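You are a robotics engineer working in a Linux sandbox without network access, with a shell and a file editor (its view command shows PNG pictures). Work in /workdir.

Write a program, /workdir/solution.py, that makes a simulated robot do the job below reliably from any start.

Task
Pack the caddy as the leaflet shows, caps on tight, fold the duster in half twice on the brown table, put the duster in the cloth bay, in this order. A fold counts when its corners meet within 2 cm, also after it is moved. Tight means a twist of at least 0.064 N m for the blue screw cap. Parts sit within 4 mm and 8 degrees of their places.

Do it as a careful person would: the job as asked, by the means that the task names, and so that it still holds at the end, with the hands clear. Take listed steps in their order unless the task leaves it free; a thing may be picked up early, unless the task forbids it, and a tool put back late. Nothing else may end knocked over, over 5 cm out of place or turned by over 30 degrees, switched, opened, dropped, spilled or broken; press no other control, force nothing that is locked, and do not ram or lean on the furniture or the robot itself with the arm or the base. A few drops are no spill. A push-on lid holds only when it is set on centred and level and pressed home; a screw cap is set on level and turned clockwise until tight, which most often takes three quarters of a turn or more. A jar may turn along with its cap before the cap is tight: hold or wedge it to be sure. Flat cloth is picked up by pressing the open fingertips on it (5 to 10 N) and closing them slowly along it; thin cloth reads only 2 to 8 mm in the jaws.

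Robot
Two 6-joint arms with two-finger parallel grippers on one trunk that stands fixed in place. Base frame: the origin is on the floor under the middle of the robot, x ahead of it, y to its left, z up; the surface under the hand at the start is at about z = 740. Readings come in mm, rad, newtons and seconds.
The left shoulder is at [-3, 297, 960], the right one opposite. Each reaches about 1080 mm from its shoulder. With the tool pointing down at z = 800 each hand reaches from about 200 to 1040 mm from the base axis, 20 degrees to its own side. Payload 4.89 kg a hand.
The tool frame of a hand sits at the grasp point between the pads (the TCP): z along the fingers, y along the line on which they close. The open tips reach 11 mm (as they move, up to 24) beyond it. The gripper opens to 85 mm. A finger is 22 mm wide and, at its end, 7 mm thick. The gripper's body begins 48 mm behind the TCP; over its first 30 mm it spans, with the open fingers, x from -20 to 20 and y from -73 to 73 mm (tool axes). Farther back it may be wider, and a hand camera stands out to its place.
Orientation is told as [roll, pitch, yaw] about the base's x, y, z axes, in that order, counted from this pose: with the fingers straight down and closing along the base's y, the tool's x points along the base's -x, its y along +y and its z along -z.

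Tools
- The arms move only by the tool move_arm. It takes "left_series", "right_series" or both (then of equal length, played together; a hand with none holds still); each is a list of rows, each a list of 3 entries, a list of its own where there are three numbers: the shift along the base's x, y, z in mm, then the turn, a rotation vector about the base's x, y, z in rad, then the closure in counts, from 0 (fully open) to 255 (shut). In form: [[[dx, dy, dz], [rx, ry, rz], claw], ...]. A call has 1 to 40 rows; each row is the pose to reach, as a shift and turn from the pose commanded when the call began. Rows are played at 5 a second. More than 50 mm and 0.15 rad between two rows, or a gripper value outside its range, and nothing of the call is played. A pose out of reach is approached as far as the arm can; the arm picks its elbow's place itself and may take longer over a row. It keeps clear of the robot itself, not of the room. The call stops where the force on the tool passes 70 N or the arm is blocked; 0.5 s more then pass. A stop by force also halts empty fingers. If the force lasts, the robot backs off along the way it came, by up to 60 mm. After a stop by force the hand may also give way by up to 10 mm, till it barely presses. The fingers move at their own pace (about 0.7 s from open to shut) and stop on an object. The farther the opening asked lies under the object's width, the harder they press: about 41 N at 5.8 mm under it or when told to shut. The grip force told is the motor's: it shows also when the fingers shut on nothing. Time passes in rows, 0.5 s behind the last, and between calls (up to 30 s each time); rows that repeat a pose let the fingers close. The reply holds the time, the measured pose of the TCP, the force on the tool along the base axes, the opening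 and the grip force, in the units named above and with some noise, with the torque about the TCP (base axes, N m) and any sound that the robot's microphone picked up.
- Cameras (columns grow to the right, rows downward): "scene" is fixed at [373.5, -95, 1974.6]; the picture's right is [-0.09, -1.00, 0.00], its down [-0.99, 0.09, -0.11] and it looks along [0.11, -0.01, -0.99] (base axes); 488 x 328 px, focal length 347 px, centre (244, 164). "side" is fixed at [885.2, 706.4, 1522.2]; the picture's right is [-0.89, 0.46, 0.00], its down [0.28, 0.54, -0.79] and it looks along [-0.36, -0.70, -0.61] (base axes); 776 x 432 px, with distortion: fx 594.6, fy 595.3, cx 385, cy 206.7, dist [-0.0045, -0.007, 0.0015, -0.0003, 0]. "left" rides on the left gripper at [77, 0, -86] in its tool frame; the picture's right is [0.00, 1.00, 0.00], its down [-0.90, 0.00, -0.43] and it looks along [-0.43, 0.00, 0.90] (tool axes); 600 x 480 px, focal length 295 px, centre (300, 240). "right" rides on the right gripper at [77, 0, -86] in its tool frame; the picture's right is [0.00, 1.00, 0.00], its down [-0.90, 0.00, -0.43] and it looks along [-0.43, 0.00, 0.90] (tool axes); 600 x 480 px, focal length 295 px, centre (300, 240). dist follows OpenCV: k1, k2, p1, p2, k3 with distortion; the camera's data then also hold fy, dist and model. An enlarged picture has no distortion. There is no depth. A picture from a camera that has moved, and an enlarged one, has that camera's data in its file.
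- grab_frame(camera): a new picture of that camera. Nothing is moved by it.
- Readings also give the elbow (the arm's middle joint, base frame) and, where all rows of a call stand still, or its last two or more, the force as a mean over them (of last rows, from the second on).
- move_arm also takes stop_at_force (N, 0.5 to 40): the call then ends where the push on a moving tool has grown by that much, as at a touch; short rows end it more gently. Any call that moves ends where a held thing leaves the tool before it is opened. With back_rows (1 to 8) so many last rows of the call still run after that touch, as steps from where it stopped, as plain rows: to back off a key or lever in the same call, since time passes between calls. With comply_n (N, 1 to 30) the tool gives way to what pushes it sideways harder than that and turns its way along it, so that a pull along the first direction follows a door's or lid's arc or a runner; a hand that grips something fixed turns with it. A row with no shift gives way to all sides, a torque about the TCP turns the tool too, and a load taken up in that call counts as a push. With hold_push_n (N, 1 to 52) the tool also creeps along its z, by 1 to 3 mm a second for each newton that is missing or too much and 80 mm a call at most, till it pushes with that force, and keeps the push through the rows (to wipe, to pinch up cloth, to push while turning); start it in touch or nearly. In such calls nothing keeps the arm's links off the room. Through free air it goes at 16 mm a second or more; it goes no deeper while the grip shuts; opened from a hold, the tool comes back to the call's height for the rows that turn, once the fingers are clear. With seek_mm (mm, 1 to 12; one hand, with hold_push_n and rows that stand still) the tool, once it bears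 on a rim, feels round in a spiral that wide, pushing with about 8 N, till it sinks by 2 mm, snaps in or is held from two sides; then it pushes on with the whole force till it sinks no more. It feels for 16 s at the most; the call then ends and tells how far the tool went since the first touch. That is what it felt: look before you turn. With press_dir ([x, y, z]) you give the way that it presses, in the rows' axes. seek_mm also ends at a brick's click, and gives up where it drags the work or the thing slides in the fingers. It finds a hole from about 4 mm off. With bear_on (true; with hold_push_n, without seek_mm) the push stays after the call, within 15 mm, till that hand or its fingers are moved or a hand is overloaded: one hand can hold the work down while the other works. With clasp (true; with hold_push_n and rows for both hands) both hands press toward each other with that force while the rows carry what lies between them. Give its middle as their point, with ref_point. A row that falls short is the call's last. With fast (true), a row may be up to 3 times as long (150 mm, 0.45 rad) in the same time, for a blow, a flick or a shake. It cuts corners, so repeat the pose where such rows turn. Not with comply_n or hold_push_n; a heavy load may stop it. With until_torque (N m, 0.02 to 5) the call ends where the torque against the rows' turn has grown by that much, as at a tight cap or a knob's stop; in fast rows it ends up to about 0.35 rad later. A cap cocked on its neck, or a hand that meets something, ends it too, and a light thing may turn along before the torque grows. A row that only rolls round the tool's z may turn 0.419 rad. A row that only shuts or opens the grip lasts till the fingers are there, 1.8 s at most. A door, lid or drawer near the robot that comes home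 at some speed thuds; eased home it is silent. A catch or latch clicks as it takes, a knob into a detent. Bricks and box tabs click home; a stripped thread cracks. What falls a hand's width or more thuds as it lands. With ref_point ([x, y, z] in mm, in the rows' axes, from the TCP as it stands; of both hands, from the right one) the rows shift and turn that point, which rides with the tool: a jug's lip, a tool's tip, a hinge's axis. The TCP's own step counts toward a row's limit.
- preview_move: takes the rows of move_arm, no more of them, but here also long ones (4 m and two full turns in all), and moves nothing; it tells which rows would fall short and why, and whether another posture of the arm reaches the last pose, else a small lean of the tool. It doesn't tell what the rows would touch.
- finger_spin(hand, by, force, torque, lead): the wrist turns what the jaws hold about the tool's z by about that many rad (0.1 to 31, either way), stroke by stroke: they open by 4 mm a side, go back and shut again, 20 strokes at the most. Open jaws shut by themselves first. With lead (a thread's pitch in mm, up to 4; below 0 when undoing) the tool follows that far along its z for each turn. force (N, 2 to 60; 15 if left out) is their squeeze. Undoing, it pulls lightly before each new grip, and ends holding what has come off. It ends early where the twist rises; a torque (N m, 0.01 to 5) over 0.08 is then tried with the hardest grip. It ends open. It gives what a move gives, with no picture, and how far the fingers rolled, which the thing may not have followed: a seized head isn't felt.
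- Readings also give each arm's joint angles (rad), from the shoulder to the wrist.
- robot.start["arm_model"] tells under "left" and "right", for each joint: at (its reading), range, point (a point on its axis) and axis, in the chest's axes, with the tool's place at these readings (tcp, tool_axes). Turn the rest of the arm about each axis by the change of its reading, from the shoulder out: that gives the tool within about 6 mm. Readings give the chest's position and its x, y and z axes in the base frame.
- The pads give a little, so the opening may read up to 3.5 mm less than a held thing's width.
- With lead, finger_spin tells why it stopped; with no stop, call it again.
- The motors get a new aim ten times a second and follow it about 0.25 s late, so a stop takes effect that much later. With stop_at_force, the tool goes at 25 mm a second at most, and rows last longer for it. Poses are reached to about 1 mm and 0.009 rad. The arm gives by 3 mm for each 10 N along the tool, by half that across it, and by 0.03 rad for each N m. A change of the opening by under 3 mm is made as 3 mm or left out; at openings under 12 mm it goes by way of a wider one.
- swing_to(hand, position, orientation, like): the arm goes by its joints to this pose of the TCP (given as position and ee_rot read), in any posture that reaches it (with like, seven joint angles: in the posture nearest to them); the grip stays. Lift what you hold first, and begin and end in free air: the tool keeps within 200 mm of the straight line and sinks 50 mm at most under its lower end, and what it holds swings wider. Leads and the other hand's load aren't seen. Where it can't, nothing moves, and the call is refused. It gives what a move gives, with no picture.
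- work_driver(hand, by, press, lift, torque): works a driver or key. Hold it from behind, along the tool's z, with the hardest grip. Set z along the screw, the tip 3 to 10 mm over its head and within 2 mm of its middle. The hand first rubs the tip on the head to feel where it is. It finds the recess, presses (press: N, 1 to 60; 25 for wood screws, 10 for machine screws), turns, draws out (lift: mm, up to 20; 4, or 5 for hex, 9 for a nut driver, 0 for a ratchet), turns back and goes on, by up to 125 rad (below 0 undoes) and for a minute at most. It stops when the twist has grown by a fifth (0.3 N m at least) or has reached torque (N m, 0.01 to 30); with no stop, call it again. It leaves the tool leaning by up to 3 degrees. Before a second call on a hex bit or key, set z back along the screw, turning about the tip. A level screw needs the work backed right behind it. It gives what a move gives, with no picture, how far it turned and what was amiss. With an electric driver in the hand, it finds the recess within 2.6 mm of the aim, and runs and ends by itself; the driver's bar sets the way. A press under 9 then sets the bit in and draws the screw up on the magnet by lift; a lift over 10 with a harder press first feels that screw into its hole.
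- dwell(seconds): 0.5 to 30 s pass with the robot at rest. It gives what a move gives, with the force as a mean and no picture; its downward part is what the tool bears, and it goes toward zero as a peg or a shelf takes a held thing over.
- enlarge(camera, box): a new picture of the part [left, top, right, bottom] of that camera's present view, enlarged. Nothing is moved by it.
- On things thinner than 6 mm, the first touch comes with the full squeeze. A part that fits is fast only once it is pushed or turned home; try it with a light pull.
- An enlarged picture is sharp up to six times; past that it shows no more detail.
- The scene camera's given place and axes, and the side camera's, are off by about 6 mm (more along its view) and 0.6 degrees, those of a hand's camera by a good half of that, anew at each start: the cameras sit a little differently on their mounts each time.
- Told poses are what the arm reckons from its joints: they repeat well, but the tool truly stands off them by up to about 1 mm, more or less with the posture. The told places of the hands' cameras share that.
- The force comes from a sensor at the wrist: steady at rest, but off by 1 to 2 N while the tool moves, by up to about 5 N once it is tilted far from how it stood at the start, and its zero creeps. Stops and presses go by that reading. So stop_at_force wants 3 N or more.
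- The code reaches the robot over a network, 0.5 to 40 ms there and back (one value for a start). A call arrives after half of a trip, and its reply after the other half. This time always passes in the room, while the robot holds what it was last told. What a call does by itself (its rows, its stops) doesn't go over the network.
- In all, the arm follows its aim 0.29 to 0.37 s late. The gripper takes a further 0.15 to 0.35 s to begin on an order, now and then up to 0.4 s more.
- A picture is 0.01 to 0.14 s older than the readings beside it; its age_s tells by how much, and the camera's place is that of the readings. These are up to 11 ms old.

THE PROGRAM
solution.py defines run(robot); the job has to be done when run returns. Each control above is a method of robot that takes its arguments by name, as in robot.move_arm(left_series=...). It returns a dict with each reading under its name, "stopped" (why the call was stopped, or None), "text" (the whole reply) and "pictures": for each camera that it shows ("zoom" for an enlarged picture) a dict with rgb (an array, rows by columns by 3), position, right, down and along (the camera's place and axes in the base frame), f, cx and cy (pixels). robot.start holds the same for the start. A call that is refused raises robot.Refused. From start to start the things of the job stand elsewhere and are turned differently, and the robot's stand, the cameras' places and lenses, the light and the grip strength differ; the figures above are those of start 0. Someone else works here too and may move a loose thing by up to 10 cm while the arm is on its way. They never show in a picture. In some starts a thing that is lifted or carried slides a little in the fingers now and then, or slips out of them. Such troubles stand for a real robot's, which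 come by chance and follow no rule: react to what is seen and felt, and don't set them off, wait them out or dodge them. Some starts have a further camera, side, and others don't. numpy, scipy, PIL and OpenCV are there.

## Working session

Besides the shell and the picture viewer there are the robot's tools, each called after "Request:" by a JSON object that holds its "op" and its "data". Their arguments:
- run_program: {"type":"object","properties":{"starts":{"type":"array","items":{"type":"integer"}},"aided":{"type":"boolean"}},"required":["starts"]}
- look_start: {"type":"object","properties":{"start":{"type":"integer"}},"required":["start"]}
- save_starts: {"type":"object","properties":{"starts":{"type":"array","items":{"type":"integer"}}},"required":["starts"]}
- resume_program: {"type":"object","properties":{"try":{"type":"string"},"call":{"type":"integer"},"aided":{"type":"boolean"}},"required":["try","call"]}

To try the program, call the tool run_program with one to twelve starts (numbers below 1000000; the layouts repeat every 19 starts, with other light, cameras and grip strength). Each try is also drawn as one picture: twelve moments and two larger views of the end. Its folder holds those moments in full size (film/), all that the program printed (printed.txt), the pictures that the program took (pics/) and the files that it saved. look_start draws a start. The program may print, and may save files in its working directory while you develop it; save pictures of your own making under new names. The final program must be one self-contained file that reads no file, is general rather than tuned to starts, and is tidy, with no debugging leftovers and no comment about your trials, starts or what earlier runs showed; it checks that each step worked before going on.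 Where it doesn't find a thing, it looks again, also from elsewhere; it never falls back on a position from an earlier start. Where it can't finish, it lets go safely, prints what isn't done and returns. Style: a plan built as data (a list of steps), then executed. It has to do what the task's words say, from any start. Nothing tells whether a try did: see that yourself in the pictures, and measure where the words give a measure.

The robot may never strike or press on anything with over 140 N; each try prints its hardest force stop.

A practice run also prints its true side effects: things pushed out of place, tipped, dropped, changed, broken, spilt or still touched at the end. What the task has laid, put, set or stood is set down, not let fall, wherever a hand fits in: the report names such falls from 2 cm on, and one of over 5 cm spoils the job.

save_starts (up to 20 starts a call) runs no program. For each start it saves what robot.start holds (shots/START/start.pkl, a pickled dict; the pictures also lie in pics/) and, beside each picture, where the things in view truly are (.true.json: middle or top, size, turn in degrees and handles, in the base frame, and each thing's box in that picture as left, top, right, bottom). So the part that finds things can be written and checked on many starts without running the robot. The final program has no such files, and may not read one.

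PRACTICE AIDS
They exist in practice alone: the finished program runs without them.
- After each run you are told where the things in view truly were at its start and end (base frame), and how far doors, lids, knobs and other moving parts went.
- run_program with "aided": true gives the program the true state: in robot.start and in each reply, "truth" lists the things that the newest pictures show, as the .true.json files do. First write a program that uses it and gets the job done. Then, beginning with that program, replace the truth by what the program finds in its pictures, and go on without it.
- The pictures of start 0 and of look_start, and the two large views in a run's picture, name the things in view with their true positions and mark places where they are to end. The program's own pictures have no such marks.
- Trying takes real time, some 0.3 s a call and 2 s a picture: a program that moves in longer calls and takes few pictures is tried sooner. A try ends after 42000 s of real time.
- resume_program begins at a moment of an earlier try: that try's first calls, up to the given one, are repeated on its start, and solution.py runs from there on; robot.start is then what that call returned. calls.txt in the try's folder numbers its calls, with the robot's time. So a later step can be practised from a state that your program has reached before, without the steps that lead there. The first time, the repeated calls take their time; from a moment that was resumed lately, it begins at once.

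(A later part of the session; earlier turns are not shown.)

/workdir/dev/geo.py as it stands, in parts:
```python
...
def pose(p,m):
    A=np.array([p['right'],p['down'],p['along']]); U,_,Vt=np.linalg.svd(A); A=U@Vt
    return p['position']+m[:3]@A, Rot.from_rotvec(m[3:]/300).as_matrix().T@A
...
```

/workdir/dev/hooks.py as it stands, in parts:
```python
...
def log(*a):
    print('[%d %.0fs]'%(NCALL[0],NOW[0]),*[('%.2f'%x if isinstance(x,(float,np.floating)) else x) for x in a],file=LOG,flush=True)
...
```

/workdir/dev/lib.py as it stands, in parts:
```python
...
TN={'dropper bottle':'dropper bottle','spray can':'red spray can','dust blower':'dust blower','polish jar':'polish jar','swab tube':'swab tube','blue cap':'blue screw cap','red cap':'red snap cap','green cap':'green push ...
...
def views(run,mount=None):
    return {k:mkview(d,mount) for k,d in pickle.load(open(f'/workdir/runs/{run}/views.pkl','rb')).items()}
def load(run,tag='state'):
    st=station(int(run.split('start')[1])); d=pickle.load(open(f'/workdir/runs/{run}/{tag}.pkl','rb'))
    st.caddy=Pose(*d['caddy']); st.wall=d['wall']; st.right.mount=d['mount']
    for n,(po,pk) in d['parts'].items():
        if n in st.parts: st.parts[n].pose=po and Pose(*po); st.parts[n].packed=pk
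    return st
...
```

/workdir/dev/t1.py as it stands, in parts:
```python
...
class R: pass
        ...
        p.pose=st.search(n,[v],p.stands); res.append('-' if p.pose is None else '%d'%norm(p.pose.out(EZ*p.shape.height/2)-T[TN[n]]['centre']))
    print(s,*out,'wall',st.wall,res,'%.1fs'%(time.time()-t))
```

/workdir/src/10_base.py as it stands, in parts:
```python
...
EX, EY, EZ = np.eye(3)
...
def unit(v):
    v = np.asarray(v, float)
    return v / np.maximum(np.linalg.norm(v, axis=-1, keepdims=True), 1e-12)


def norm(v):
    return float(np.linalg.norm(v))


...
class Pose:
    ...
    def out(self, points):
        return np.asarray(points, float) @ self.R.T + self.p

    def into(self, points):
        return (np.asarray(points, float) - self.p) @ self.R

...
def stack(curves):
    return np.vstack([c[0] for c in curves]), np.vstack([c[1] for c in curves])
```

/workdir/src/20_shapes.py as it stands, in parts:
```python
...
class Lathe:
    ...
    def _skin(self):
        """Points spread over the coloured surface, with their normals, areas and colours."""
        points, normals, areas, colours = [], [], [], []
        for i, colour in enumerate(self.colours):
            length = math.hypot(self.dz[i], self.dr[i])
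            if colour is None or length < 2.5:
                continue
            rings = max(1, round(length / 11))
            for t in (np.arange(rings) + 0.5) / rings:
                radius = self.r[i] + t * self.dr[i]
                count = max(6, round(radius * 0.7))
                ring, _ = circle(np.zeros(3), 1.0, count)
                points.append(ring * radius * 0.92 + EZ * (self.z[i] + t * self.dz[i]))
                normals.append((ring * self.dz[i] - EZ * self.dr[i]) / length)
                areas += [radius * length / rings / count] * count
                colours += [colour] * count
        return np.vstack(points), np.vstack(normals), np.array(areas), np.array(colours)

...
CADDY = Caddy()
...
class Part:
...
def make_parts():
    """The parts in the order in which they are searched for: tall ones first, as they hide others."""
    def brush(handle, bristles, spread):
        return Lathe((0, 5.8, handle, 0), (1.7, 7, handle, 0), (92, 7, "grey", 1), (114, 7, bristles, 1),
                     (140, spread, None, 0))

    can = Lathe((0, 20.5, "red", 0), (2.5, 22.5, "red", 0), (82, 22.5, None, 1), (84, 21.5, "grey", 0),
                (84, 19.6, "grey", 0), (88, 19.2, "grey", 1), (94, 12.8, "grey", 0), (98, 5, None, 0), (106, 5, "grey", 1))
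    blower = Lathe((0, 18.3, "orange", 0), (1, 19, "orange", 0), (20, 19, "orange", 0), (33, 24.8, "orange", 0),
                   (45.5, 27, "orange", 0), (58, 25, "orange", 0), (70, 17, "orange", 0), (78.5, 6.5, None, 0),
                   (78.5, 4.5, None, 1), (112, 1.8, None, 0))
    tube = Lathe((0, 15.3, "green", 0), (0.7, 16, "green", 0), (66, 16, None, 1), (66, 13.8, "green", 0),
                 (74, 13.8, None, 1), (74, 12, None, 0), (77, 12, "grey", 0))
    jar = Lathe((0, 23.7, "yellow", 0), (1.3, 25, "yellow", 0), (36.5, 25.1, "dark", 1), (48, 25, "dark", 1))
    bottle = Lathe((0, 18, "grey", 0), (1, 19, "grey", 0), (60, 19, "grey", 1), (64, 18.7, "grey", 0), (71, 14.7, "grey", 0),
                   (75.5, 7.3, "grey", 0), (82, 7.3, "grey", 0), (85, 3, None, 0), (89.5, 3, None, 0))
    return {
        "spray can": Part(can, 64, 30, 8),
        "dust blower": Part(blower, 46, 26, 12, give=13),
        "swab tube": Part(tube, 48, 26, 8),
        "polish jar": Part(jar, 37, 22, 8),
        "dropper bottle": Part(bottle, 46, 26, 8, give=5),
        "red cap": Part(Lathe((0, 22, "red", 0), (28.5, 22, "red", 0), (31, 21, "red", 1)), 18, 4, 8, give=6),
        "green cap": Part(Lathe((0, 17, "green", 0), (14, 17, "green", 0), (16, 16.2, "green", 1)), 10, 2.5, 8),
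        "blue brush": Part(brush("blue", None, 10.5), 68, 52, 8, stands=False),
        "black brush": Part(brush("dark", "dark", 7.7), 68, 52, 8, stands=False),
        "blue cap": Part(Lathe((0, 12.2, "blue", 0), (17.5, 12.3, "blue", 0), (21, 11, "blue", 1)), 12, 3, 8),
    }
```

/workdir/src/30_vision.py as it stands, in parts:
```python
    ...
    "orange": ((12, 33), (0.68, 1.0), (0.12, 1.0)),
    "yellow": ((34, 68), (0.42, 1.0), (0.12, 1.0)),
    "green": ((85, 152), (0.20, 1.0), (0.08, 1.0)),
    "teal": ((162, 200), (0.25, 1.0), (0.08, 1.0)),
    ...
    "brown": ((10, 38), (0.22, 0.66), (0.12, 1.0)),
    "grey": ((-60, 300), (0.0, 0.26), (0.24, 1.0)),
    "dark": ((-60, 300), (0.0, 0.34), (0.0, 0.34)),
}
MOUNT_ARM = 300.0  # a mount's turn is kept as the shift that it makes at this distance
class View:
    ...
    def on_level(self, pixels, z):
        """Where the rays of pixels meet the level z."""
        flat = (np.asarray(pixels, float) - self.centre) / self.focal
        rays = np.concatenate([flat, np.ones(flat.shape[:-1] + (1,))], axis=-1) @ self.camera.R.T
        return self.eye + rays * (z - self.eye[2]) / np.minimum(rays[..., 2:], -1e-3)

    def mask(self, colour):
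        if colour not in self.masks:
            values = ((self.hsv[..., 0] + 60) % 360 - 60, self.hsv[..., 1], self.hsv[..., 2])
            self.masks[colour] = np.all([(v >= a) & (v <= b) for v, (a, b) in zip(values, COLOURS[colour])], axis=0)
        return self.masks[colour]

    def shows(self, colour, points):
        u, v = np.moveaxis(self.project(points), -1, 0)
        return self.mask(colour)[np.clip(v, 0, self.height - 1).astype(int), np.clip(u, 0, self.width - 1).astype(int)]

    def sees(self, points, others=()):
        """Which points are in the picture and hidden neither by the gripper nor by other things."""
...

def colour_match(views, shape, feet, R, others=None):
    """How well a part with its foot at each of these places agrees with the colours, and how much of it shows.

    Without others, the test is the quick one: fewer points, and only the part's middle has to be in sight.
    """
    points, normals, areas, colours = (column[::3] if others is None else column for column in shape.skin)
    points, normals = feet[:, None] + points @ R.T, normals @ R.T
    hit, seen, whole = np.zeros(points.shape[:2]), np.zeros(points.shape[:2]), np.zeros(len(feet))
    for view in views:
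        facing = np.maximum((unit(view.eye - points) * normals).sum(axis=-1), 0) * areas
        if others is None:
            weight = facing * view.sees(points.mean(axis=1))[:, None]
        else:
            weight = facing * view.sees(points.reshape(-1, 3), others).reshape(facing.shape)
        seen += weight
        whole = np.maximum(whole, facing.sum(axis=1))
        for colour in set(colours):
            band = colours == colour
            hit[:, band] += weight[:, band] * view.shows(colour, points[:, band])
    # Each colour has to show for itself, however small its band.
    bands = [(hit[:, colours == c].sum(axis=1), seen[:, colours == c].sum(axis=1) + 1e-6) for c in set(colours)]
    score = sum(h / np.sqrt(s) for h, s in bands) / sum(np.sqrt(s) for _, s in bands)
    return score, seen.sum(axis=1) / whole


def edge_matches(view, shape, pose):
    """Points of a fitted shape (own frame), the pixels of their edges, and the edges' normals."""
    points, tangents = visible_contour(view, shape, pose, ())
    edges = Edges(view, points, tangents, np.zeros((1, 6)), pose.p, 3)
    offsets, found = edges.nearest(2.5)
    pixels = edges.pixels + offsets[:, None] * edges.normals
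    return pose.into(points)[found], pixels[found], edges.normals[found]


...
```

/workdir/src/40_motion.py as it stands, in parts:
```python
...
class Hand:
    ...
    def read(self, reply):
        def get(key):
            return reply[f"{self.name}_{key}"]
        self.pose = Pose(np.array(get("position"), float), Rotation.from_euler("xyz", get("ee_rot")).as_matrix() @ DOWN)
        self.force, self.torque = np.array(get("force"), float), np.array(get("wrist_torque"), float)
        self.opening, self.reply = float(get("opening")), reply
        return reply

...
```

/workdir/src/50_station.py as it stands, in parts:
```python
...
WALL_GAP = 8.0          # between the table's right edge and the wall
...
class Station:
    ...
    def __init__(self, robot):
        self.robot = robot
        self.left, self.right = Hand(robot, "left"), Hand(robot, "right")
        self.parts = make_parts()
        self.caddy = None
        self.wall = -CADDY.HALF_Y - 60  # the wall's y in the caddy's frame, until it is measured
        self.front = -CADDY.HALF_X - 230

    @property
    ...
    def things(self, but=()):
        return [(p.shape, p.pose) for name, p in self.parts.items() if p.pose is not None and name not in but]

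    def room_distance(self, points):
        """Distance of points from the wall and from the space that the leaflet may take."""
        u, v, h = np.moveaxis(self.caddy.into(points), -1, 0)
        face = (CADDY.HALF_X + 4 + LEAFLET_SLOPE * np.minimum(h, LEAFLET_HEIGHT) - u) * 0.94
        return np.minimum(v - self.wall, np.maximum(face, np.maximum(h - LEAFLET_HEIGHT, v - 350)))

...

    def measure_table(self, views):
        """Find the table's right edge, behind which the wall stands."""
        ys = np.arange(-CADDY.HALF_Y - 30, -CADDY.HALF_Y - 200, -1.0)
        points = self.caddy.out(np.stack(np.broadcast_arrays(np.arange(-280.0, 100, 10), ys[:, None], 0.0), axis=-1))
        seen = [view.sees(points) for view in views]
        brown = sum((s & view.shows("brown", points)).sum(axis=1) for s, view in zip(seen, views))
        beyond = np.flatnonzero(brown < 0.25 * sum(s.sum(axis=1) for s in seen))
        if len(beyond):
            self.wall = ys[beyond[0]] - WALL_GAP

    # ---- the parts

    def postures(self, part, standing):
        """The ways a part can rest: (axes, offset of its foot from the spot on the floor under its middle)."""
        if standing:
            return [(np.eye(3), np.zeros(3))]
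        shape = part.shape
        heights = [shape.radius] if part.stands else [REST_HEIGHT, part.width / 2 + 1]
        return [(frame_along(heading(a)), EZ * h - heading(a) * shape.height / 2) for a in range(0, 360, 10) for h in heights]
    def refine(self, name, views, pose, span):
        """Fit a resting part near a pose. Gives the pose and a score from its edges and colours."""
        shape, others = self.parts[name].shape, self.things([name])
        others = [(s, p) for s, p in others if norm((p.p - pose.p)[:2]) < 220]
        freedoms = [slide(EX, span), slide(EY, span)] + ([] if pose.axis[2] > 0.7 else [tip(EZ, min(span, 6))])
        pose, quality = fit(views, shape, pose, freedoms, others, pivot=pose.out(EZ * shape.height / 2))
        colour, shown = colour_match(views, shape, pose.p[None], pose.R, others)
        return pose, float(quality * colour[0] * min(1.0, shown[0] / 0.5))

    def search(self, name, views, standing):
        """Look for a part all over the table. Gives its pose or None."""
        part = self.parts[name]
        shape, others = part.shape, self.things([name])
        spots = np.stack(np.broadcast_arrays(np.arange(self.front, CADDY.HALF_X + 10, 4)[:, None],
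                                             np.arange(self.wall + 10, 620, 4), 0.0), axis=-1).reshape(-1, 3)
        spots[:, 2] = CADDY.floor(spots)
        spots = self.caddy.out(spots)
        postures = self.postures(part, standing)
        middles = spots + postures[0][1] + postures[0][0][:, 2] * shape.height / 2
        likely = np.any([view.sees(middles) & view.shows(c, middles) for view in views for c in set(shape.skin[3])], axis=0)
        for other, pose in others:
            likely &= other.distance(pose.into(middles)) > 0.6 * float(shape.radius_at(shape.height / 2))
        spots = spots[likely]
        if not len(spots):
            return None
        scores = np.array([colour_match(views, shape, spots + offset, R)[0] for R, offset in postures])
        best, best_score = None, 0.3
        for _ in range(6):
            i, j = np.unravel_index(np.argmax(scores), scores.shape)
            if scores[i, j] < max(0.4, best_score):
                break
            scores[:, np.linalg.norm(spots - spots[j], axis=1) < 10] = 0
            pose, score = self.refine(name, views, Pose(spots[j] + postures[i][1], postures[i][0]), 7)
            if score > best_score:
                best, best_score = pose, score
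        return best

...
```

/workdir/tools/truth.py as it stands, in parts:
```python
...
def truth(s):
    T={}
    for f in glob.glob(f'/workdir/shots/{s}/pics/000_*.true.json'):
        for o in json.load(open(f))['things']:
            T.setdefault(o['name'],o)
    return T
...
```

View /workdir/view/a.png

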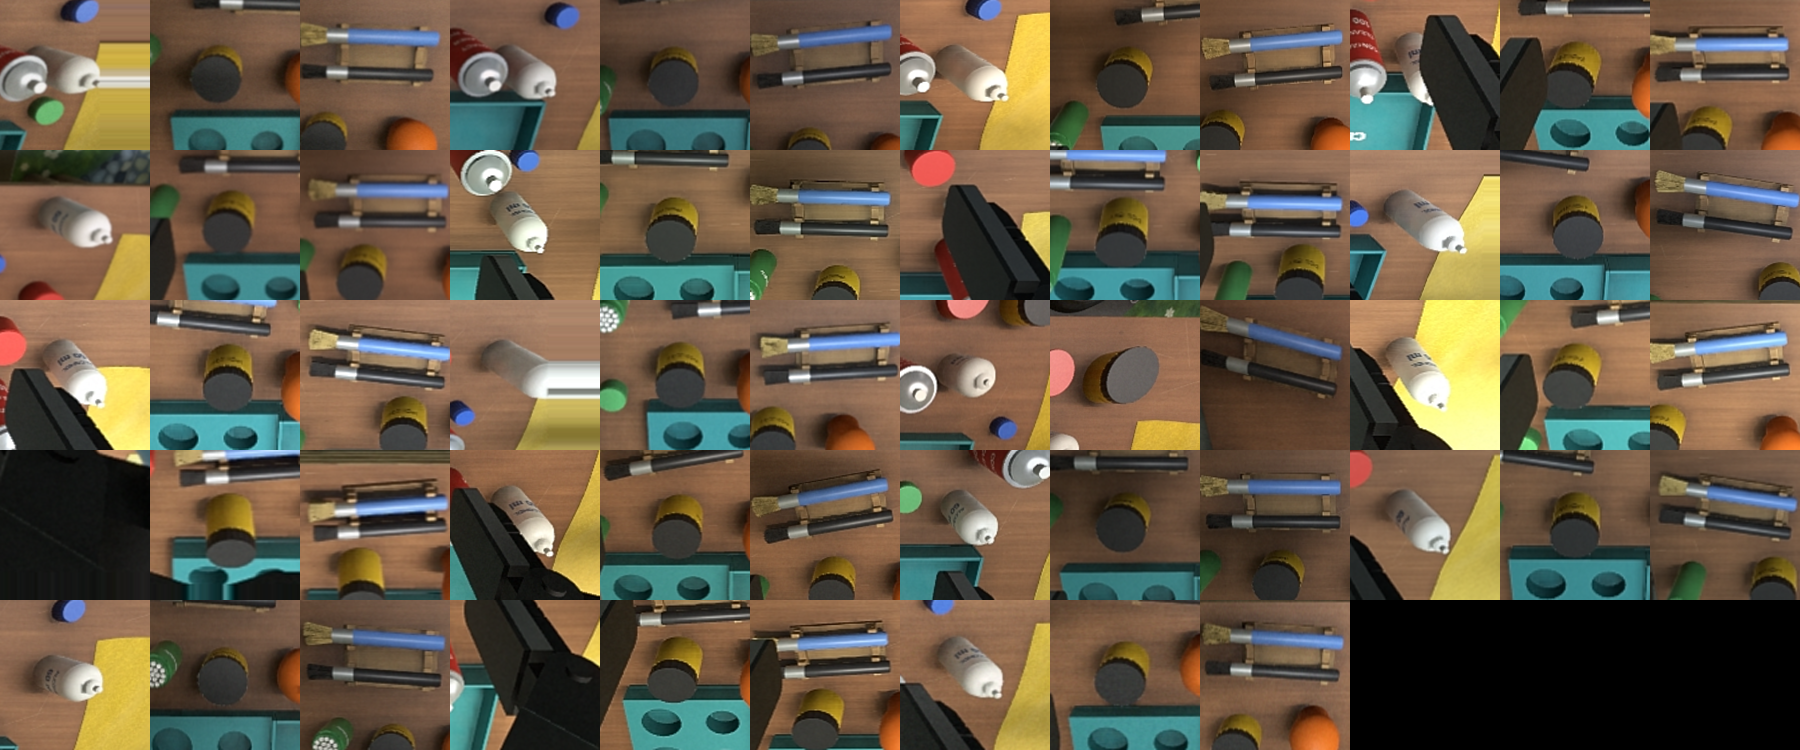

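```bash
cd /workdir; python - <<'E'
s=open('src/30_vision.py').read()
s=s.replace('''    "yellow": ((34, 68), (0.42, 1.0), (0.12, 1.0)),
''','''    "amber": ((26, 68), (0.55, 1.0), (0.08, 1.0)),
    "yellow": ((36, 70), (0.36, 1.0), (0.15, 1.0)),
''')
s=s.replace('''    "grey": ((-60, 300), (0.0, 0.26), (0.24, 1.0)),
''','''    "pale": ((-60, 300), (0.0, 0.40), (0.22, 1.0)),
    "grey": ((-60, 300), (0.0, 0.26), (0.24, 1.0)),
    "slate": ((-60, 300), (0.0, 0.34), (0.0, 0.64)),
''')
open('src/30_vision.py','w').write(s)
s=open('src/20_shapes.py').read()
s=s.replace('''(0, 23.7, "yellow", 0), (1.3, 25, "yellow", 0), (36.5, 25.1, "dark", 1), (48, 25, "dark", 1))''','''(0, 23.7, "amber", 0), (1.3, 25, "amber", 0), (36.5, 25.1, None, 1), (48, 25, "slate", 1))''')
s=s.replace('''(0, 18, "grey", 0), (1, 19, "grey", 0), (60, 19, "grey", 1)''','''(0, 18, "pale", 0), (1, 19, "pale", 0), (60, 19, "grey", 1)''')
open('src/20_shapes.py','w').write(s)
s=open('src/50_station.py').read()
i=s.index('    def measure_table'); j=s.index('    # ---- the parts')
s=s[:i]+'''    def measure_table(self, views):
        """Find the table's front edge and its right edge, behind which the wall stands."""
        def edge(us, vs, axis, values):
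            points = self.caddy.out(np.stack(np.broadcast_arrays(us[:, None], vs, 0.0), axis=-1))
            seen = [view.sees(points) for view in views]
            brown = sum((s & view.shows("brown", points)).sum(axis=axis) for s, view in zip(seen, views))
            on_table = np.flatnonzero(brown > 0.25 * sum(s.sum(axis=axis) for s in seen) + 2)
            return values[on_table[-1]] if len(on_table) else values[0]

        us, vs = np.arange(-CADDY.HALF_X - 30, -420, -1.0), np.arange(-CADDY.HALF_Y - 30, -380, -1.0)
        self.front = edge(us, np.arange(-200.0, 300, 10), 1, us)
        self.wall = edge(np.arange(self.front + 20, 100, 8), vs, 0, vs) - WALL_GAP

'''+s[j:]
s=s.replace("np.arange(self.front, CADDY.HALF_X + 10, 4)","np.arange(self.front + 8, CADDY.HALF_X + 10, 4)")
s=s.replace("np.arange(self.wall + 10, 620, 4)","np.arange(self.wall + 16, 620, 4)")
open('src/50_station.py','w').write(s)
E
cat > dev/t5.py <<'E'
exec(open('/workdir/dev/lib.py').read())
st=load('007_start10'); T=truth(10); V=[v for v in views('007_start10').values() if v.focal[0]<400 and v.hand is not None][:3]
st.measure_table(V); print(st.front,st.wall)
_r=st.refine
def rf(*a):
    r=_r(*a); print('    ',a[0],r[0].out(EZ*st.parts[a[0]].shape.height/2),'%.2f'%r[1]); return r
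st.refine=rf
for p in st.parts.values(): p.pose=None
for n,p in st.parts.items():
    t=time.time(); p.pose=st.search(n,V,p.stands); print(n,None if p.pose is None else p.pose.out(EZ*p.shape.height/2)-T[TN[n]]['centre'],'%.1f'%(time.time()-t))
E
python dev/t5.py; sed -i "s/res=\[\]/res=[st.front]/; s/print(s,\*out,/print(s,/" dev/t1.py; python dev/t1.py
```

```text
-316.0 -258.0
     spray can [ 433.62 -379.59  792.58] 0.81
spray can [-0.38 -1.59 -0.42] 0.3
     dust blower [ 431.31 -478.85  795.58] 0.93
dust blower [ 0.31 -0.85 -0.42] 0.1
     swab tube [ 491.69 -690.12  778.08] 0.79
     swab tube [ 492.54 -691.88  778.08] 0.74
swab tube [ 0.69 -1.12  0.08] 0.2
     polish jar [ 351.37 -248.93  763.58] 0.81
     polish jar [ 351.4  -248.95  763.58] 0.82
polish jar [-0.6  -1.95 -0.42] 0.3
     dropper bottle [ 425.47 -310.42  784.33] 0.77
     dropper bottle [ 425.47 -310.43  784.33] 0.78
     dropper bottle [ 727.08 -700.61  784.33] 0.13
     dropper bottle [ 705.61 -709.4   784.33] 0.20
     dropper bottle [ 588.57 -695.32  784.33] 0.10
     dropper bottle [ 538.9  -711.1   784.33] 0.14
dropper bottle [-0.53 -0.43 -0.67] 0.4
     red cap [ 348.95 -321.31  755.08] 0.84
red cap [-0.05 -1.31  0.08] 0.1
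     green cap [ 335.11 -395.95  747.58] 0.85
     green cap [ 335.11 -395.95  747.58] 0.85
     green cap [ 335.1  -395.95  747.58] 0.85
green cap [ 0.11 -1.95 -0.42] 0.2
     blue brush [ 352.47 -608.28  758.58] 0.88
blue brush [ 0.47 -0.28 -0.42] 1.0
     black brush [ 373.01 -700.3   758.58] 0.28
     black brush [ 353.81 -700.51  758.58] 0.25
     black brush [ 336.78 -699.86  758.58] 0.20
     black brush [ 582.16 -712.56  747.58] 0.39
     black brush [ 590.69 -712.16  747.58] 0.40
     black brush [ 588.68 -700.82  758.58] 0.20
black brush [203.69 -96.16 -11.42] 1.6
     blue cap [ 493.32 -236.41  750.08] 0.87
blue cap [-0.68 -0.41  0.08] 0.1
0 wall -263.0 [np.float64(-316.0), '11', '8', '4', '7', '14', '10', '14', '13', '12', '13'] 1.2s
1 wall -259.0 [np.float64(-316.0), '1', '1', '2', '1', '2', '1', '0', '11', '11', '2'] 1.3s
2 wall -256.0 [np.float64(-314.0), '2', '3', '3', '3', '2', '2', '2', '12', '164', '2'] 1.1s
3 wall -260.0 [np.float64(-319.0), '1', '1', '2', '1', '-', '0', '1', '13', '3', '-'] 1.2s
4 wall -249.0 [np.float64(-320.0), '-', '5', '7', '6', '3', '3', '5', '12', '139', '4'] 1.2s
5 wall -261.0 [np.float64(-313.0), '3', '3', '10', '5', '3', '3', '4', '15', '13', '3'] 1.2s
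6 wall -261.0 [np.float64(-312.0), '143', '10', '13', '10', '-', '190', '7', '20', '17', '8'] 1.2s
7 wall -257.0 [np.float64(-316.0), '-', '3', '-', '3', '3', '3', '2', '11', '11', '4'] 1.4s
8 wall -253.0 [np.float64(-316.0), '5', '5', '5', '5', '5', '4', '5', '14', '12', '5'] 1.3s
9 wall -251.0 [np.float64(-318.0), '5', '5', '5', '6', '5', '4', '6', '13', '13', '5'] 1.2s
10 wall -263.0 [np.float64(-317.0), '5', '4', '5', '6', '6', '5', '5', '13', '223', '7'] 1.3s
11 wall -258.0 [np.float64(-314.0), '3', '3', '1', '1', '4', '3', '-', '12', '12', '3'] 1.4s
12 wall -253.0 [np.float64(-312.0), '322', '-', '-', '-', '-', '-', '12', '27', '5', '315'] 1.0s
13 wall -251.0 [np.float64(-315.0), '-', '3', '-', '4', '1', '1', '2', '13', '12', '0'] 1.1s
14 wall -256.0 [np.float64(-318.0), '4', '3', '3', '2', '5', '3', '4', '11', '11', '5'] 1.4s
15 wall -254.0 [np.float64(-314.0), '-', '1', '1', '1', '3', '2', '1', '13', '11', '-'] 1.3s
16 wall -258.0 [np.float64(-313.0), '3', '2', '1', '1', '5', '3', '3', '11', '11', '5'] 1.3s
17 wall -253.0 [np.float64(-322.0), '11', '9', '-', '7', '-', '6', '6', '11', '139', '8'] 1.2s
18 wall -259.0 [np.float64(-320.0), '3', '3', '3', '1', '4', '3', '5', '2', '11', '3'] 1.3s
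```

```bash
cd /workdir; python - <<'E'
s=open('src/30_vision.py').read()
i=s.index('def colour_match('); j=s.index('def edge_matches')
s=s[:i]+'''def colour_match(views, shape, feet, R, others=None):
    """How well a part with its foot at each of these places agrees with the colours, and how much of it shows.

    Without others, the test is the quick one: fewer points, and only the part's middle has to be in sight.
    """
    points, normals, areas, colours = (column[::3] if others is None else column for column in shape.skin)
    points, normals = feet[:, None] + points @ R.T, normals @ R.T
    hit, seen, spill, rim = np.zeros((4, *points.shape[:2]))
    whole = np.zeros(len(feet))
    for view in views:
        cosine = (unit(view.eye - points) * normals).sum(axis=-1)
        if others is None:
            in_sight = view.sees(points.mean(axis=1))[:, None]
        else:
            in_sight = view.sees(points.reshape(-1, 3), others).reshape(cosine.shape)
        facing, grazing = np.maximum(cosine, 0) * areas, (np.abs(cosine) < 0.4) * in_sight
        seen += facing * in_sight
        rim += grazing
        whole = np.maximum(whole, facing.sum(axis=1))
        for colour in set(colours):
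            band = colours == colour
            hit[:, band] += (facing * in_sight)[:, band] * view.shows(colour, points[:, band])
            spill[:, band] += grazing[:, band] * view.shows(colour, points[:, band] + 7 * normals[band])
    # Each colour has to show for itself, however small its band, and has to end at the part's outline.
    bands = [(hit[:, colours == c].sum(axis=1), seen[:, colours == c].sum(axis=1) + 1e-6) for c in set(colours)]
    score = sum(h / np.sqrt(s) for h, s in bands) / sum(np.sqrt(s) for _, s in bands)
    return score * (1 - 0.7 * (spill.sum(axis=1) / (rim.sum(axis=1) + 1)) ** 2), seen.sum(axis=1) / whole


'''+s[j:]
open('src/30_vision.py','w').write(s)
s=open('src/50_station.py').read()
s=s.replace('''        shape, others = self.parts[name].shape, self.things([name])
        others = [(s, p) for s, p in others if norm((p.p - pose.p)[:2]) < 220]
''','''        shape, others = self.parts[name].shape, self.screens(pose, name)
''')
s=s.replace('''    def room_distance(self''','''    def screens(self, pose, *but):
        """The things that may hide something at a pose."""
        return [(s, p) for s, p in self.things(but) + [(CADDY, self.caddy)] if norm((p.p - pose.p)[:2]) < 260]

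    def room_distance(self''')
open('src/50_station.py','w').write(s)
E
python dev/t5.py; python dev/t1.py
```

```text
-316.0 -258.0
     spray can [ 433.62 -379.59  792.58] 0.80
spray can [-0.38 -1.59 -0.42] 0.4
     dust blower [ 431.31 -478.85  795.58] 0.88
dust blower [ 0.31 -0.85 -0.42] 0.2
     swab tube [ 491.69 -690.12  778.08] 0.78
     swab tube [ 492.54 -691.88  778.08] 0.74
swab tube [ 0.69 -1.12  0.08] 0.3
     polish jar [ 351.37 -248.93  763.58] 0.81
     polish jar [ 351.4  -248.95  763.58] 0.82
polish jar [-0.6  -1.95 -0.42] 0.4
     dropper bottle [ 425.47 -310.42  784.33] 0.73
     dropper bottle [ 425.47 -310.43  784.33] 0.74
dropper bottle [-0.53 -0.43 -0.67] 0.4
     red cap [ 348.95 -321.3   755.08] 0.84
red cap [-0.05 -1.3   0.08] 0.1
     green cap [ 335.11 -395.94  747.58] 0.85
     green cap [ 335.11 -395.95  747.58] 0.85
     green cap [ 335.11 -395.95  747.58] 0.85
green cap [ 0.11 -1.95 -0.42] 0.2
     blue brush [ 352.47 -608.28  758.58] 0.88
blue brush [ 0.47 -0.28 -0.42] 1.5
     black brush [ 581.47 -712.43  747.58] 0.35
     black brush [ 590.69 -712.16  747.58] 0.35
     black brush [ 588.68 -700.82  758.58] 0.17
     black brush [ 680.32 -697.84  758.58] 0.51
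     black brush [ 700.71 -710.63  747.58] 0.74
     black brush [ 689.   -699.39  758.58] 0.65
black brush [313.71 -94.63 -11.42] 2.6
     blue cap [ 493.32 -236.41  750.08] 0.87
blue cap [-0.68 -0.41  0.08] 0.1
0 wall -263.0 [np.float64(-316.0), '11', '8', '4', '7', '14', '10', '14', '13', '12', '13'] 1.7s
1 wall -259.0 [np.float64(-316.0), '1', '1', '2', '1', '2', '1', '0', '11', '11', '2'] 1.9s
2 wall -256.0 [np.float64(-314.0), '2', '3', '3', '3', '2', '2', '2', '12', '12', '2'] 1.5s
3 wall -260.0 [np.float64(-319.0), '1', '1', '2', '1', '2', '0', '1', '13', '3', '-'] 1.4s
4 wall -249.0 [np.float64(-320.0), '-', '5', '7', '6', '3', '3', '5', '12', '146', '4'] 1.5s
5 wall -261.0 [np.float64(-313.0), '3', '3', '10', '5', '3', '3', '4', '15', '13', '3'] 1.6s
6 wall -261.0 [np.float64(-312.0), '143', '10', '13', '10', '-', '160', '7', '16', '17', '8'] 1.8s
7 wall -257.0 [np.float64(-316.0), '-', '3', '-', '3', '3', '3', '2', '11', '11', '4'] 1.9s
8 wall -253.0 [np.float64(-316.0), '5', '5', '5', '5', '5', '4', '5', '14', '12', '5'] 1.8s
9 wall -251.0 [np.float64(-318.0), '5', '5', '5', '6', '5', '4', '6', '13', '13', '5'] 1.4s
10 wall -263.0 [np.float64(-317.0), '5', '4', '5', '6', '6', '5', '5', '13', '223', '7'] 1.8s
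11 wall -258.0 [np.float64(-314.0), '3', '3', '3', '1', '4', '3', '-', '12', '12', '3'] 1.9s
12 wall -253.0 [np.float64(-312.0), '322', '-', '-', '-', '-', '-', '12', '27', '5', '315'] 1.2s
13 wall -251.0 [np.float64(-315.0), '-', '3', '-', '4', '1', '1', '2', '13', '12', '0'] 1.4s
14 wall -256.0 [np.float64(-318.0), '4', '3', '3', '2', '5', '3', '4', '11', '11', '5'] 1.8s
15 wall -254.0 [np.float64(-314.0), '-', '1', '1', '1', '3', '2', '1', '13', '11', '-'] 1.6s
16 wall -258.0 [np.float64(-313.0), '3', '2', '1', '1', '5', '3', '3', '11', '11', '5'] 1.7s
17 wall -253.0 [np.float64(-322.0), '11', '9', '-', '7', '-', '6', '6', '11', '139', '8'] 1.7s
18 wall -259.0 [np.float64(-320.0), '3', '3', '3', '1', '4', '3', '5', '2', '11', '3'] 1.7s
```

```bash
cd /workdir; python - <<'E'
s=open('src/30_vision.py').read()
s=s.replace('''    score = sum(h / np.sqrt(s) for h, s in bands) / sum(np.sqrt(s) for _, s in bands)
''','''    score = np.exp(sum(np.log(0.04 + 0.96 * h / s) * np.sqrt(s) for h, s in bands) / sum(np.sqrt(s) for _, s in bands))
''')
s=s.replace('''"grey": ((-60, 300), (0.0, 0.26), (0.24, 1.0)),''','''"grey": ((-60, 300), (0.0, 0.26), (0.30, 1.0)),''')
open('src/30_vision.py','w').write(s)
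s=open('src/50_station.py').read()
s=s.replace("np.arange(self.wall + 16, 620, 4)","np.arange(self.wall + 22, 620, 4)")
open('src/50_station.py','w').write(s)
E
python dev/t5.py | tail -12; python dev/t1.py; cat >> dev/t5.py <<'E'
p=st.parts['black brush']; c=np.array(T[TN['black brush']]['centre']); R=st.parts['blue brush'].pose.R
po,sc=st.refine('black brush',V,Pose(c-R[:,2]*70,R),5)
print(colour_match(V,p.shape,po.p[None],po.R),colour_match(V,p.shape,po.p[None],po.R,[]))
for v in V: print([(c,v.shows(c,po.out(p.shape.skin[0][p.shape.skin[3]==c])).mean()) for c in ('dark','grey')])
E
python dev/t5.py | tail -5
```

```text
green cap [ 0.11 -1.95 -0.42] 0.2
     blue brush [ 352.46 -608.3   758.58] 0.82
blue brush [ 0.46 -0.3  -0.42] 1.2
     black brush [ 704.24 -701.41  758.58] 0.35
     black brush [ 716.34 -702.82  758.58] 0.39
     black brush [ 693.35 -698.78  758.58] 0.38
     black brush [ 386.9  -619.98  747.58] 0.57
     black brush [ 695.14 -705.52  758.58] 0.27
     black brush [ 580.16 -704.41  758.58] 0.22
black brush [ -0.1   -3.98 -11.42] 2.4
     blue cap [ 493.34 -236.42  750.08] 0.86
blue cap [-0.66 -0.42  0.08] 0.1
0 wall -263.0 [np.float64(-316.0), '11', '8', '4', '7', '13', '10', '14', '13', '12', '13'] 1.6s
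1 wall -259.0 [np.float64(-316.0), '1', '1', '2', '1', '2', '1', '0', '11', '11', '2'] 1.6s
2 wall -256.0 [np.float64(-314.0), '2', '3', '3', '3', '2', '2', '2', '12', '12', '2'] 1.4s
3 wall -260.0 [np.float64(-319.0), '1', '1', '2', '1', '2', '0', '1', '1', '4', '-'] 1.4s
4 wall -249.0 [np.float64(-320.0), '-', '5', '7', '6', '4', '3', '5', '12', '11', '4'] 1.5s
5 wall -261.0 [np.float64(-313.0), '3', '3', '8', '5', '3', '3', '4', '6', '13', '3'] 1.3s
6 wall -261.0 [np.float64(-312.0), '10', '10', '13', '10', '276', '6', '7', '19', '1', '8'] 1.6s
7 wall -257.0 [np.float64(-316.0), '-', '3', '-', '3', '3', '3', '2', '1', '1', '4'] 1.3s
8 wall -253.0 [np.float64(-316.0), '6', '5', '5', '5', '5', '4', '5', '14', '12', '5'] 1.7s
9 wall -251.0 [np.float64(-318.0), '5', '5', '6', '6', '5', '4', '6', '13', '13', '5'] 1.5s
10 wall -263.0 [np.float64(-317.0), '5', '4', '5', '6', '6', '5', '5', '13', '13', '7'] 1.5s
11 wall -258.0 [np.float64(-314.0), '3', '3', '1', '1', '4', '3', '-', '13', '1', '3'] 1.6s
12 wall -253.0 [np.float64(-312.0), '322', '-', '-', '-', '-', '-', '12', '27', '20', '315'] 1.0s
13 wall -251.0 [np.float64(-315.0), '-', '3', '-', '4', '2', '1', '2', '13', '13', '0'] 1.2s
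14 wall -256.0 [np.float64(-318.0), '4', '3', '3', '2', '5', '3', '4', '11', '11', '5'] 1.5s
15 wall -254.0 [np.float64(-314.0), '-', '1', '1', '1', '3', '2', '1', '13', '5', '-'] 1.4s
16 wall -258.0 [np.float64(-313.0), '3', '2', '1', '1', '5', '3', '3', '11', '11', '5'] 1.5s
17 wall -253.0 [np.float64(-322.0), '11', '10', '-', '7', '-', '6', '6', '11', '11', '8'] 1.6s
18 wall -259.0 [np.float64(-320.0), '3', '3', '3', '2', '4', '3', '5', '11', '11', '3'] 1.6s
     black brush [ 387.85 -616.23  759.  ] 0.66
(array([0.93]), array([1.8])) (array([0.69]), array([2.09]))
[('dark', np.float64(0.5454545454545454)), ('grey', np.float64(0.9166666666666666))]
[('dark', np.float64(0.45454545454545453)), ('grey', np.float64(0.0))]
[('dark', np.float64(0.6060606060606061)), ('grey', np.float64(0.16666666666666666))]
```

```bash
cd /workdir; python - <<'E'
s=open('src/30_vision.py').read()
s=s.replace('''    "dark": ((-60, 300), (0.0, 0.34), (0.0, 0.34)),
''','')
s=s.replace('''    def shows(self''','''    def pixels(self):
        return np.stack(np.meshgrid(np.arange(self.width), np.arange(self.height)), axis=-1) + 0.5

    def shows(self''')
open('src/30_vision.py','w').write(s)
s=open('src/20_shapes.py').read()
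s=s.replace('brush("dark", "dark", 7.7)','brush("slate", "slate", 7.7)')
open('src/20_shapes.py','w').write(s)
s=open('src/50_station.py').read()
s=s.replace('''        spots = spots[likely]
        if not len(spots):
            return None
        scores = np.array([colour_match(views, shape, spots + offset, R)[0] for R, offset in postures])
        best, best_score = None, 0.3
        for _ in range(6):
''','''        spots = spots[likely]
        if not len(spots):
            return None
        scores = np.array([colour_match(views, shape, spots + offset, R)[0] for R, offset in postures])
        heights = np.array([offset[2] for _, offset in postures])
        best, best_score = None, 0.3
        for _ in range(8):
''')
s=s.replace("scores[:, np.linalg.norm(spots - spots[j], axis=1) < 10] = 0","scores[np.ix_(heights == heights[i], np.linalg.norm(spots - spots[j], axis=1) < 10)] = 0")
s=s.replace('''        part = self.parts[name]
        shape, others = part.shape, self.things([name])
        spots =''','''        part = self.parts[name]
        shape, others = part.shape, self.things([name])
        for view in views:  # the wall and the floor are as dark as any part
            u, v, _ = np.moveaxis(self.caddy.into(view.on_level(view.pixels(), self.table_z)), -1, 0)
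            view.mask("slate")[(u < self.front + 4) | (v < self.wall + WALL_GAP + 6)] = False
        spots =''')
open('src/50_station.py','w').write(s)
E
sed -i "s/('dark','grey')/('slate','grey')/" dev/t5.py; python dev/t5.py | tail -20; python dev/t1.py
```

```text
green cap [ 0.11 -1.95 -0.42] 0.2
     blue brush [ 352.46 -608.3   758.58] 0.82
     blue brush [ 350.38 -611.93  747.58] 0.73
blue brush [ 0.46 -0.3  -0.42] 1.4
     black brush [645.68 161.33 758.58] 0.57
     black brush [664.74 158.92 758.58] 0.51
     black brush [663.99 157.76 758.58] 0.45
     black brush [687.14 158.13 758.58] 0.49
     black brush [ 714.99 -286.81  758.58] 0.26
     black brush [ 714.23 -287.05  758.58] 0.24
     black brush [ 726.55 -287.66  747.58] 0.28
     black brush [ 678.27 -286.46  758.58] 0.06
black brush [258.68 777.33  -0.42] 2.2
     blue cap [ 493.34 -236.42  750.08] 0.86
blue cap [-0.66 -0.42  0.08] 0.2
     black brush [ 387.85 -616.23  759.  ] 0.65
(array([0.9]), array([1.8])) (array([0.67]), array([2.09]))
[('slate', np.float64(0.5757575757575758)), ('grey', np.float64(0.9166666666666666))]
[('slate', np.float64(0.45454545454545453)), ('grey', np.float64(0.0))]
[('slate', np.float64(0.5909090909090909)), ('grey', np.float64(0.16666666666666666))]
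0 wall -263.0 [np.float64(-316.0), '11', '8', '4', '7', '13', '10', '14', '13', '12', '13'] 1.9s
1 wall -259.0 [np.float64(-316.0), '1', '1', '2', '1', '2', '1', '0', '1', '1', '2'] 2.0s
2 wall -256.0 [np.float64(-314.0), '2', '3', '3', '3', '2', '2', '2', '12', '-', '2'] 1.7s
3 wall -260.0 [np.float64(-319.0), '1', '1', '2', '1', '2', '0', '1', '1', '0', '-'] 1.7s
4 wall -249.0 [np.float64(-320.0), '-', '5', '7', '6', '4', '3', '5', '12', '12', '4'] 1.8s
5 wall -261.0 [np.float64(-313.0), '3', '3', '8', '5', '3', '3', '4', '6', '13', '3'] 1.5s
6 wall -261.0 [np.float64(-312.0), '10', '10', '13', '10', '276', '6', '7', '19', '0', '8'] 2.0s
7 wall -257.0 [np.float64(-316.0), '-', '3', '-', '3', '3', '3', '2', '1', '12', '4'] 1.8s
8 wall -253.0 [np.float64(-316.0), '6', '5', '5', '5', '5', '4', '5', '5', '12', '5'] 1.9s
9 wall -251.0 [np.float64(-318.0), '5', '5', '6', '6', '5', '4', '6', '6', '7', '5'] 1.7s
10 wall -263.0 [np.float64(-317.0), '5', '4', '5', '6', '6', '5', '5', '13', '13', '7'] 2.0s
11 wall -258.0 [np.float64(-314.0), '3', '3', '1', '1', '4', '3', '-', '2', '11', '3'] 1.8s
12 wall -253.0 [np.float64(-312.0), '322', '-', '-', '-', '-', '-', '12', '27', '6', '315'] 1.3s
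13 wall -251.0 [np.float64(-315.0), '-', '3', '-', '4', '2', '1', '2', '13', '20', '0'] 1.5s
14 wall -256.0 [np.float64(-318.0), '4', '3', '3', '2', '5', '3', '4', '11', '11', '5'] 2.3s
15 wall -254.0 [np.float64(-314.0), '-', '1', '1', '1', '3', '2', '1', '13', '5', '-'] 2.0s
16 wall -258.0 [np.float64(-313.0), '3', '2', '1', '1', '5', '3', '3', '2', '11', '5'] 2.1s
17 wall -253.0 [np.float64(-322.0), '11', '10', '-', '7', '-', '6', '6', '11', '29', '8'] 2.2s
18 wall -259.0 [np.float64(-320.0), '3', '3', '3', '2', '4', '3', '5', '11', '3', '3'] 2.1s
```

```bash
cd /workdir; python - <<'E'
s=open('src/20_shapes.py').read()
s=s.replace("points.append(ring * radius * 0.92 + EZ","points.append(ring * max(radius - 3, radius / 2) + EZ")
open('src/20_shapes.py','w').write(s)
s=open('src/30_vision.py').read()
s=s.replace("points[:, band] + 7 * normals[band]","points[:, band] + 9 * normals[band]")
open('src/30_vision.py','w').write(s)
s=open('src/50_station.py').read()
s=s.replace('''        self.wall = edge(''','''        self.far_end = edge(np.arange(self.front + 20, 0, 8), np.arange(300.0, 800, 2), 0, np.arange(300.0, 800, 2))
        self.wall = edge(''')
s=s.replace("np.arange(self.wall + 22, 620, 4)","np.arange(self.wall + 22, self.far_end, 4)")
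s=s.replace("[(u < self.front + 4) | (v < self.wall + WALL_GAP + 6)]","[(u < self.front + 4) | (v < self.wall + WALL_GAP + 6) | (v > self.far_end - 6)]")
s=s.replace("        self.front = -CADDY.HALF_X - 230\n","        self.front, self.far_end = -CADDY.HALF_X - 230, 600.0  # the table's front and left edges, likewise\n")
open('src/50_station.py','w').write(s)
E
sed -i "s/print(st.front,st.wall)/print(st.front,st.wall,st.far_end)/" dev/t5.py; python dev/t5.py ; python dev/t1.py
```

```text
-316.0 -258.0 622.0
     spray can [ 433.62 -379.59  792.58] 0.78
     spray can [ 433.62 -379.59  792.58] 0.78
spray can [-0.38 -1.59 -0.42] 0.6
     dust blower [ 431.31 -478.84  795.58] 0.88
dust blower [ 0.31 -0.84 -0.42] 0.2
     swab tube [ 491.7  -690.13  778.08] 0.79
swab tube [ 0.7  -1.13  0.08] 0.3
     polish jar [ 351.46 -248.97  763.58] 0.83
     polish jar [ 351.43 -248.96  763.58] 0.83
polish jar [-0.54 -1.97 -0.42] 0.5
     dropper bottle [ 425.43 -310.43  784.33] 0.75
     dropper bottle [ 425.47 -310.4   784.33] 0.74
dropper bottle [-0.57 -0.43 -0.67] 0.5
     red cap [ 348.95 -321.3   755.08] 0.85
     red cap [ 348.95 -321.31  755.08] 0.85
red cap [-0.05 -1.31  0.08] 0.2
     green cap [ 335.11 -395.95  747.58] 0.89
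     green cap [ 335.11 -395.94  747.58] 0.89
green cap [ 0.11 -1.95 -0.42] 0.2
     blue brush [ 352.46 -608.3   758.58] 0.91
     blue brush [ 350.37 -611.91  747.58] 0.73
blue brush [ 0.46 -0.3  -0.42] 1.8
     black brush [ 714.99 -286.81  758.58] 0.31
     black brush [ 714.23 -287.05  758.58] 0.24
     black brush [ 726.76 -287.61  747.58] 0.29
     black brush [ 671.52 -286.51  758.58] 0.03
     black brush [ 699.95 -286.79  747.58] 0.07
     black brush [ 387.82 -616.45  758.58] 0.81
     black brush [ 386.9  -619.98  747.58] 0.71
     black brush [ 642.4  -634.53  758.58] 0.00
black brush [ 0.82 -0.45 -0.42] 2.7
     blue cap [ 493.32 -236.41  750.08] 0.95
blue cap [-0.68 -0.41  0.08] 0.2
     black brush [ 387.85 -616.23  759.  ] 0.81
(array([0.85]), array([1.8])) (array([0.84]), array([2.09]))
[('slate', np.float64(0.9090909090909091)), ('grey', np.float64(1.0))]
[('slate', np.float64(0.5303030303030303)), ('grey', np.float64(0.0))]
[('slate', np.float64(0.8787878787878788)), ('grey', np.float64(0.16666666666666666))]
0 wall -263.0 [np.float64(-316.0), '11', '8', '4', '7', '13', '10', '14', '13', '12', '13'] 2.0s
1 wall -259.0 [np.float64(-316.0), '1', '1', '2', '1', '2', '1', '0', '1', '1', '2'] 2.2s
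2 wall -256.0 [np.float64(-314.0), '2', '3', '3', '3', '2', '2', '2', '3', '3', '2'] 1.6s
3 wall -260.0 [np.float64(-319.0), '1', '1', '2', '1', '2', '0', '1', '13', '12', '-'] 1.9s
4 wall -249.0 [np.float64(-320.0), '-', '5', '7', '6', '4', '3', '5', '12', '12', '4'] 1.8s
5 wall -261.0 [np.float64(-313.0), '3', '3', '8', '5', '3', '3', '4', '6', '3', '3'] 1.7s
6 wall -261.0 [np.float64(-312.0), '10', '10', '13', '10', '276', '6', '7', '19', '0', '8'] 2.0s
7 wall -257.0 [np.float64(-316.0), '-', '3', '-', '3', '3', '3', '2', '1', '1', '4'] 2.0s
8 wall -253.0 [np.float64(-316.0), '6', '5', '5', '5', '5', '4', '5', '5', '12', '5'] 2.0s
9 wall -251.0 [np.float64(-318.0), '5', '5', '5', '6', '5', '4', '6', '6', '7', '5'] 1.8s
10 wall -263.0 [np.float64(-317.0), '5', '4', '5', '6', '6', '5', '5', '13', '13', '7'] 2.0s
11 wall -258.0 [np.float64(-314.0), '3', '3', '1', '1', '4', '3', '-', '13', '11', '3'] 2.0s
12 wall -253.0 [np.float64(-312.0), '-', '-', '-', '-', '-', '8', '12', '11', '5', '-'] 1.2s
13 wall -251.0 [np.float64(-315.0), '-', '3', '-', '4', '2', '1', '2', '13', '12', '0'] 1.3s
14 wall -256.0 [np.float64(-318.0), '4', '3', '3', '2', '5', '3', '4', '11', '2', '5'] 2.0s
15 wall -254.0 [np.float64(-314.0), '-', '1', '1', '1', '3', '2', '1', '13', '11', '-'] 1.9s
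16 wall -258.0 [np.float64(-313.0), '3', '2', '1', '1', '5', '3', '3', '2', '2', '5'] 1.9s
17 wall -253.0 [np.float64(-322.0), '11', '9', '-', '7', '-', '6', '6', '11', '12', '8'] 1.9s
18 wall -259.0 [np.float64(-320.0), '3', '3', '3', '2', '5', '3', '5', '2', '3', '3'] 1.8s
```

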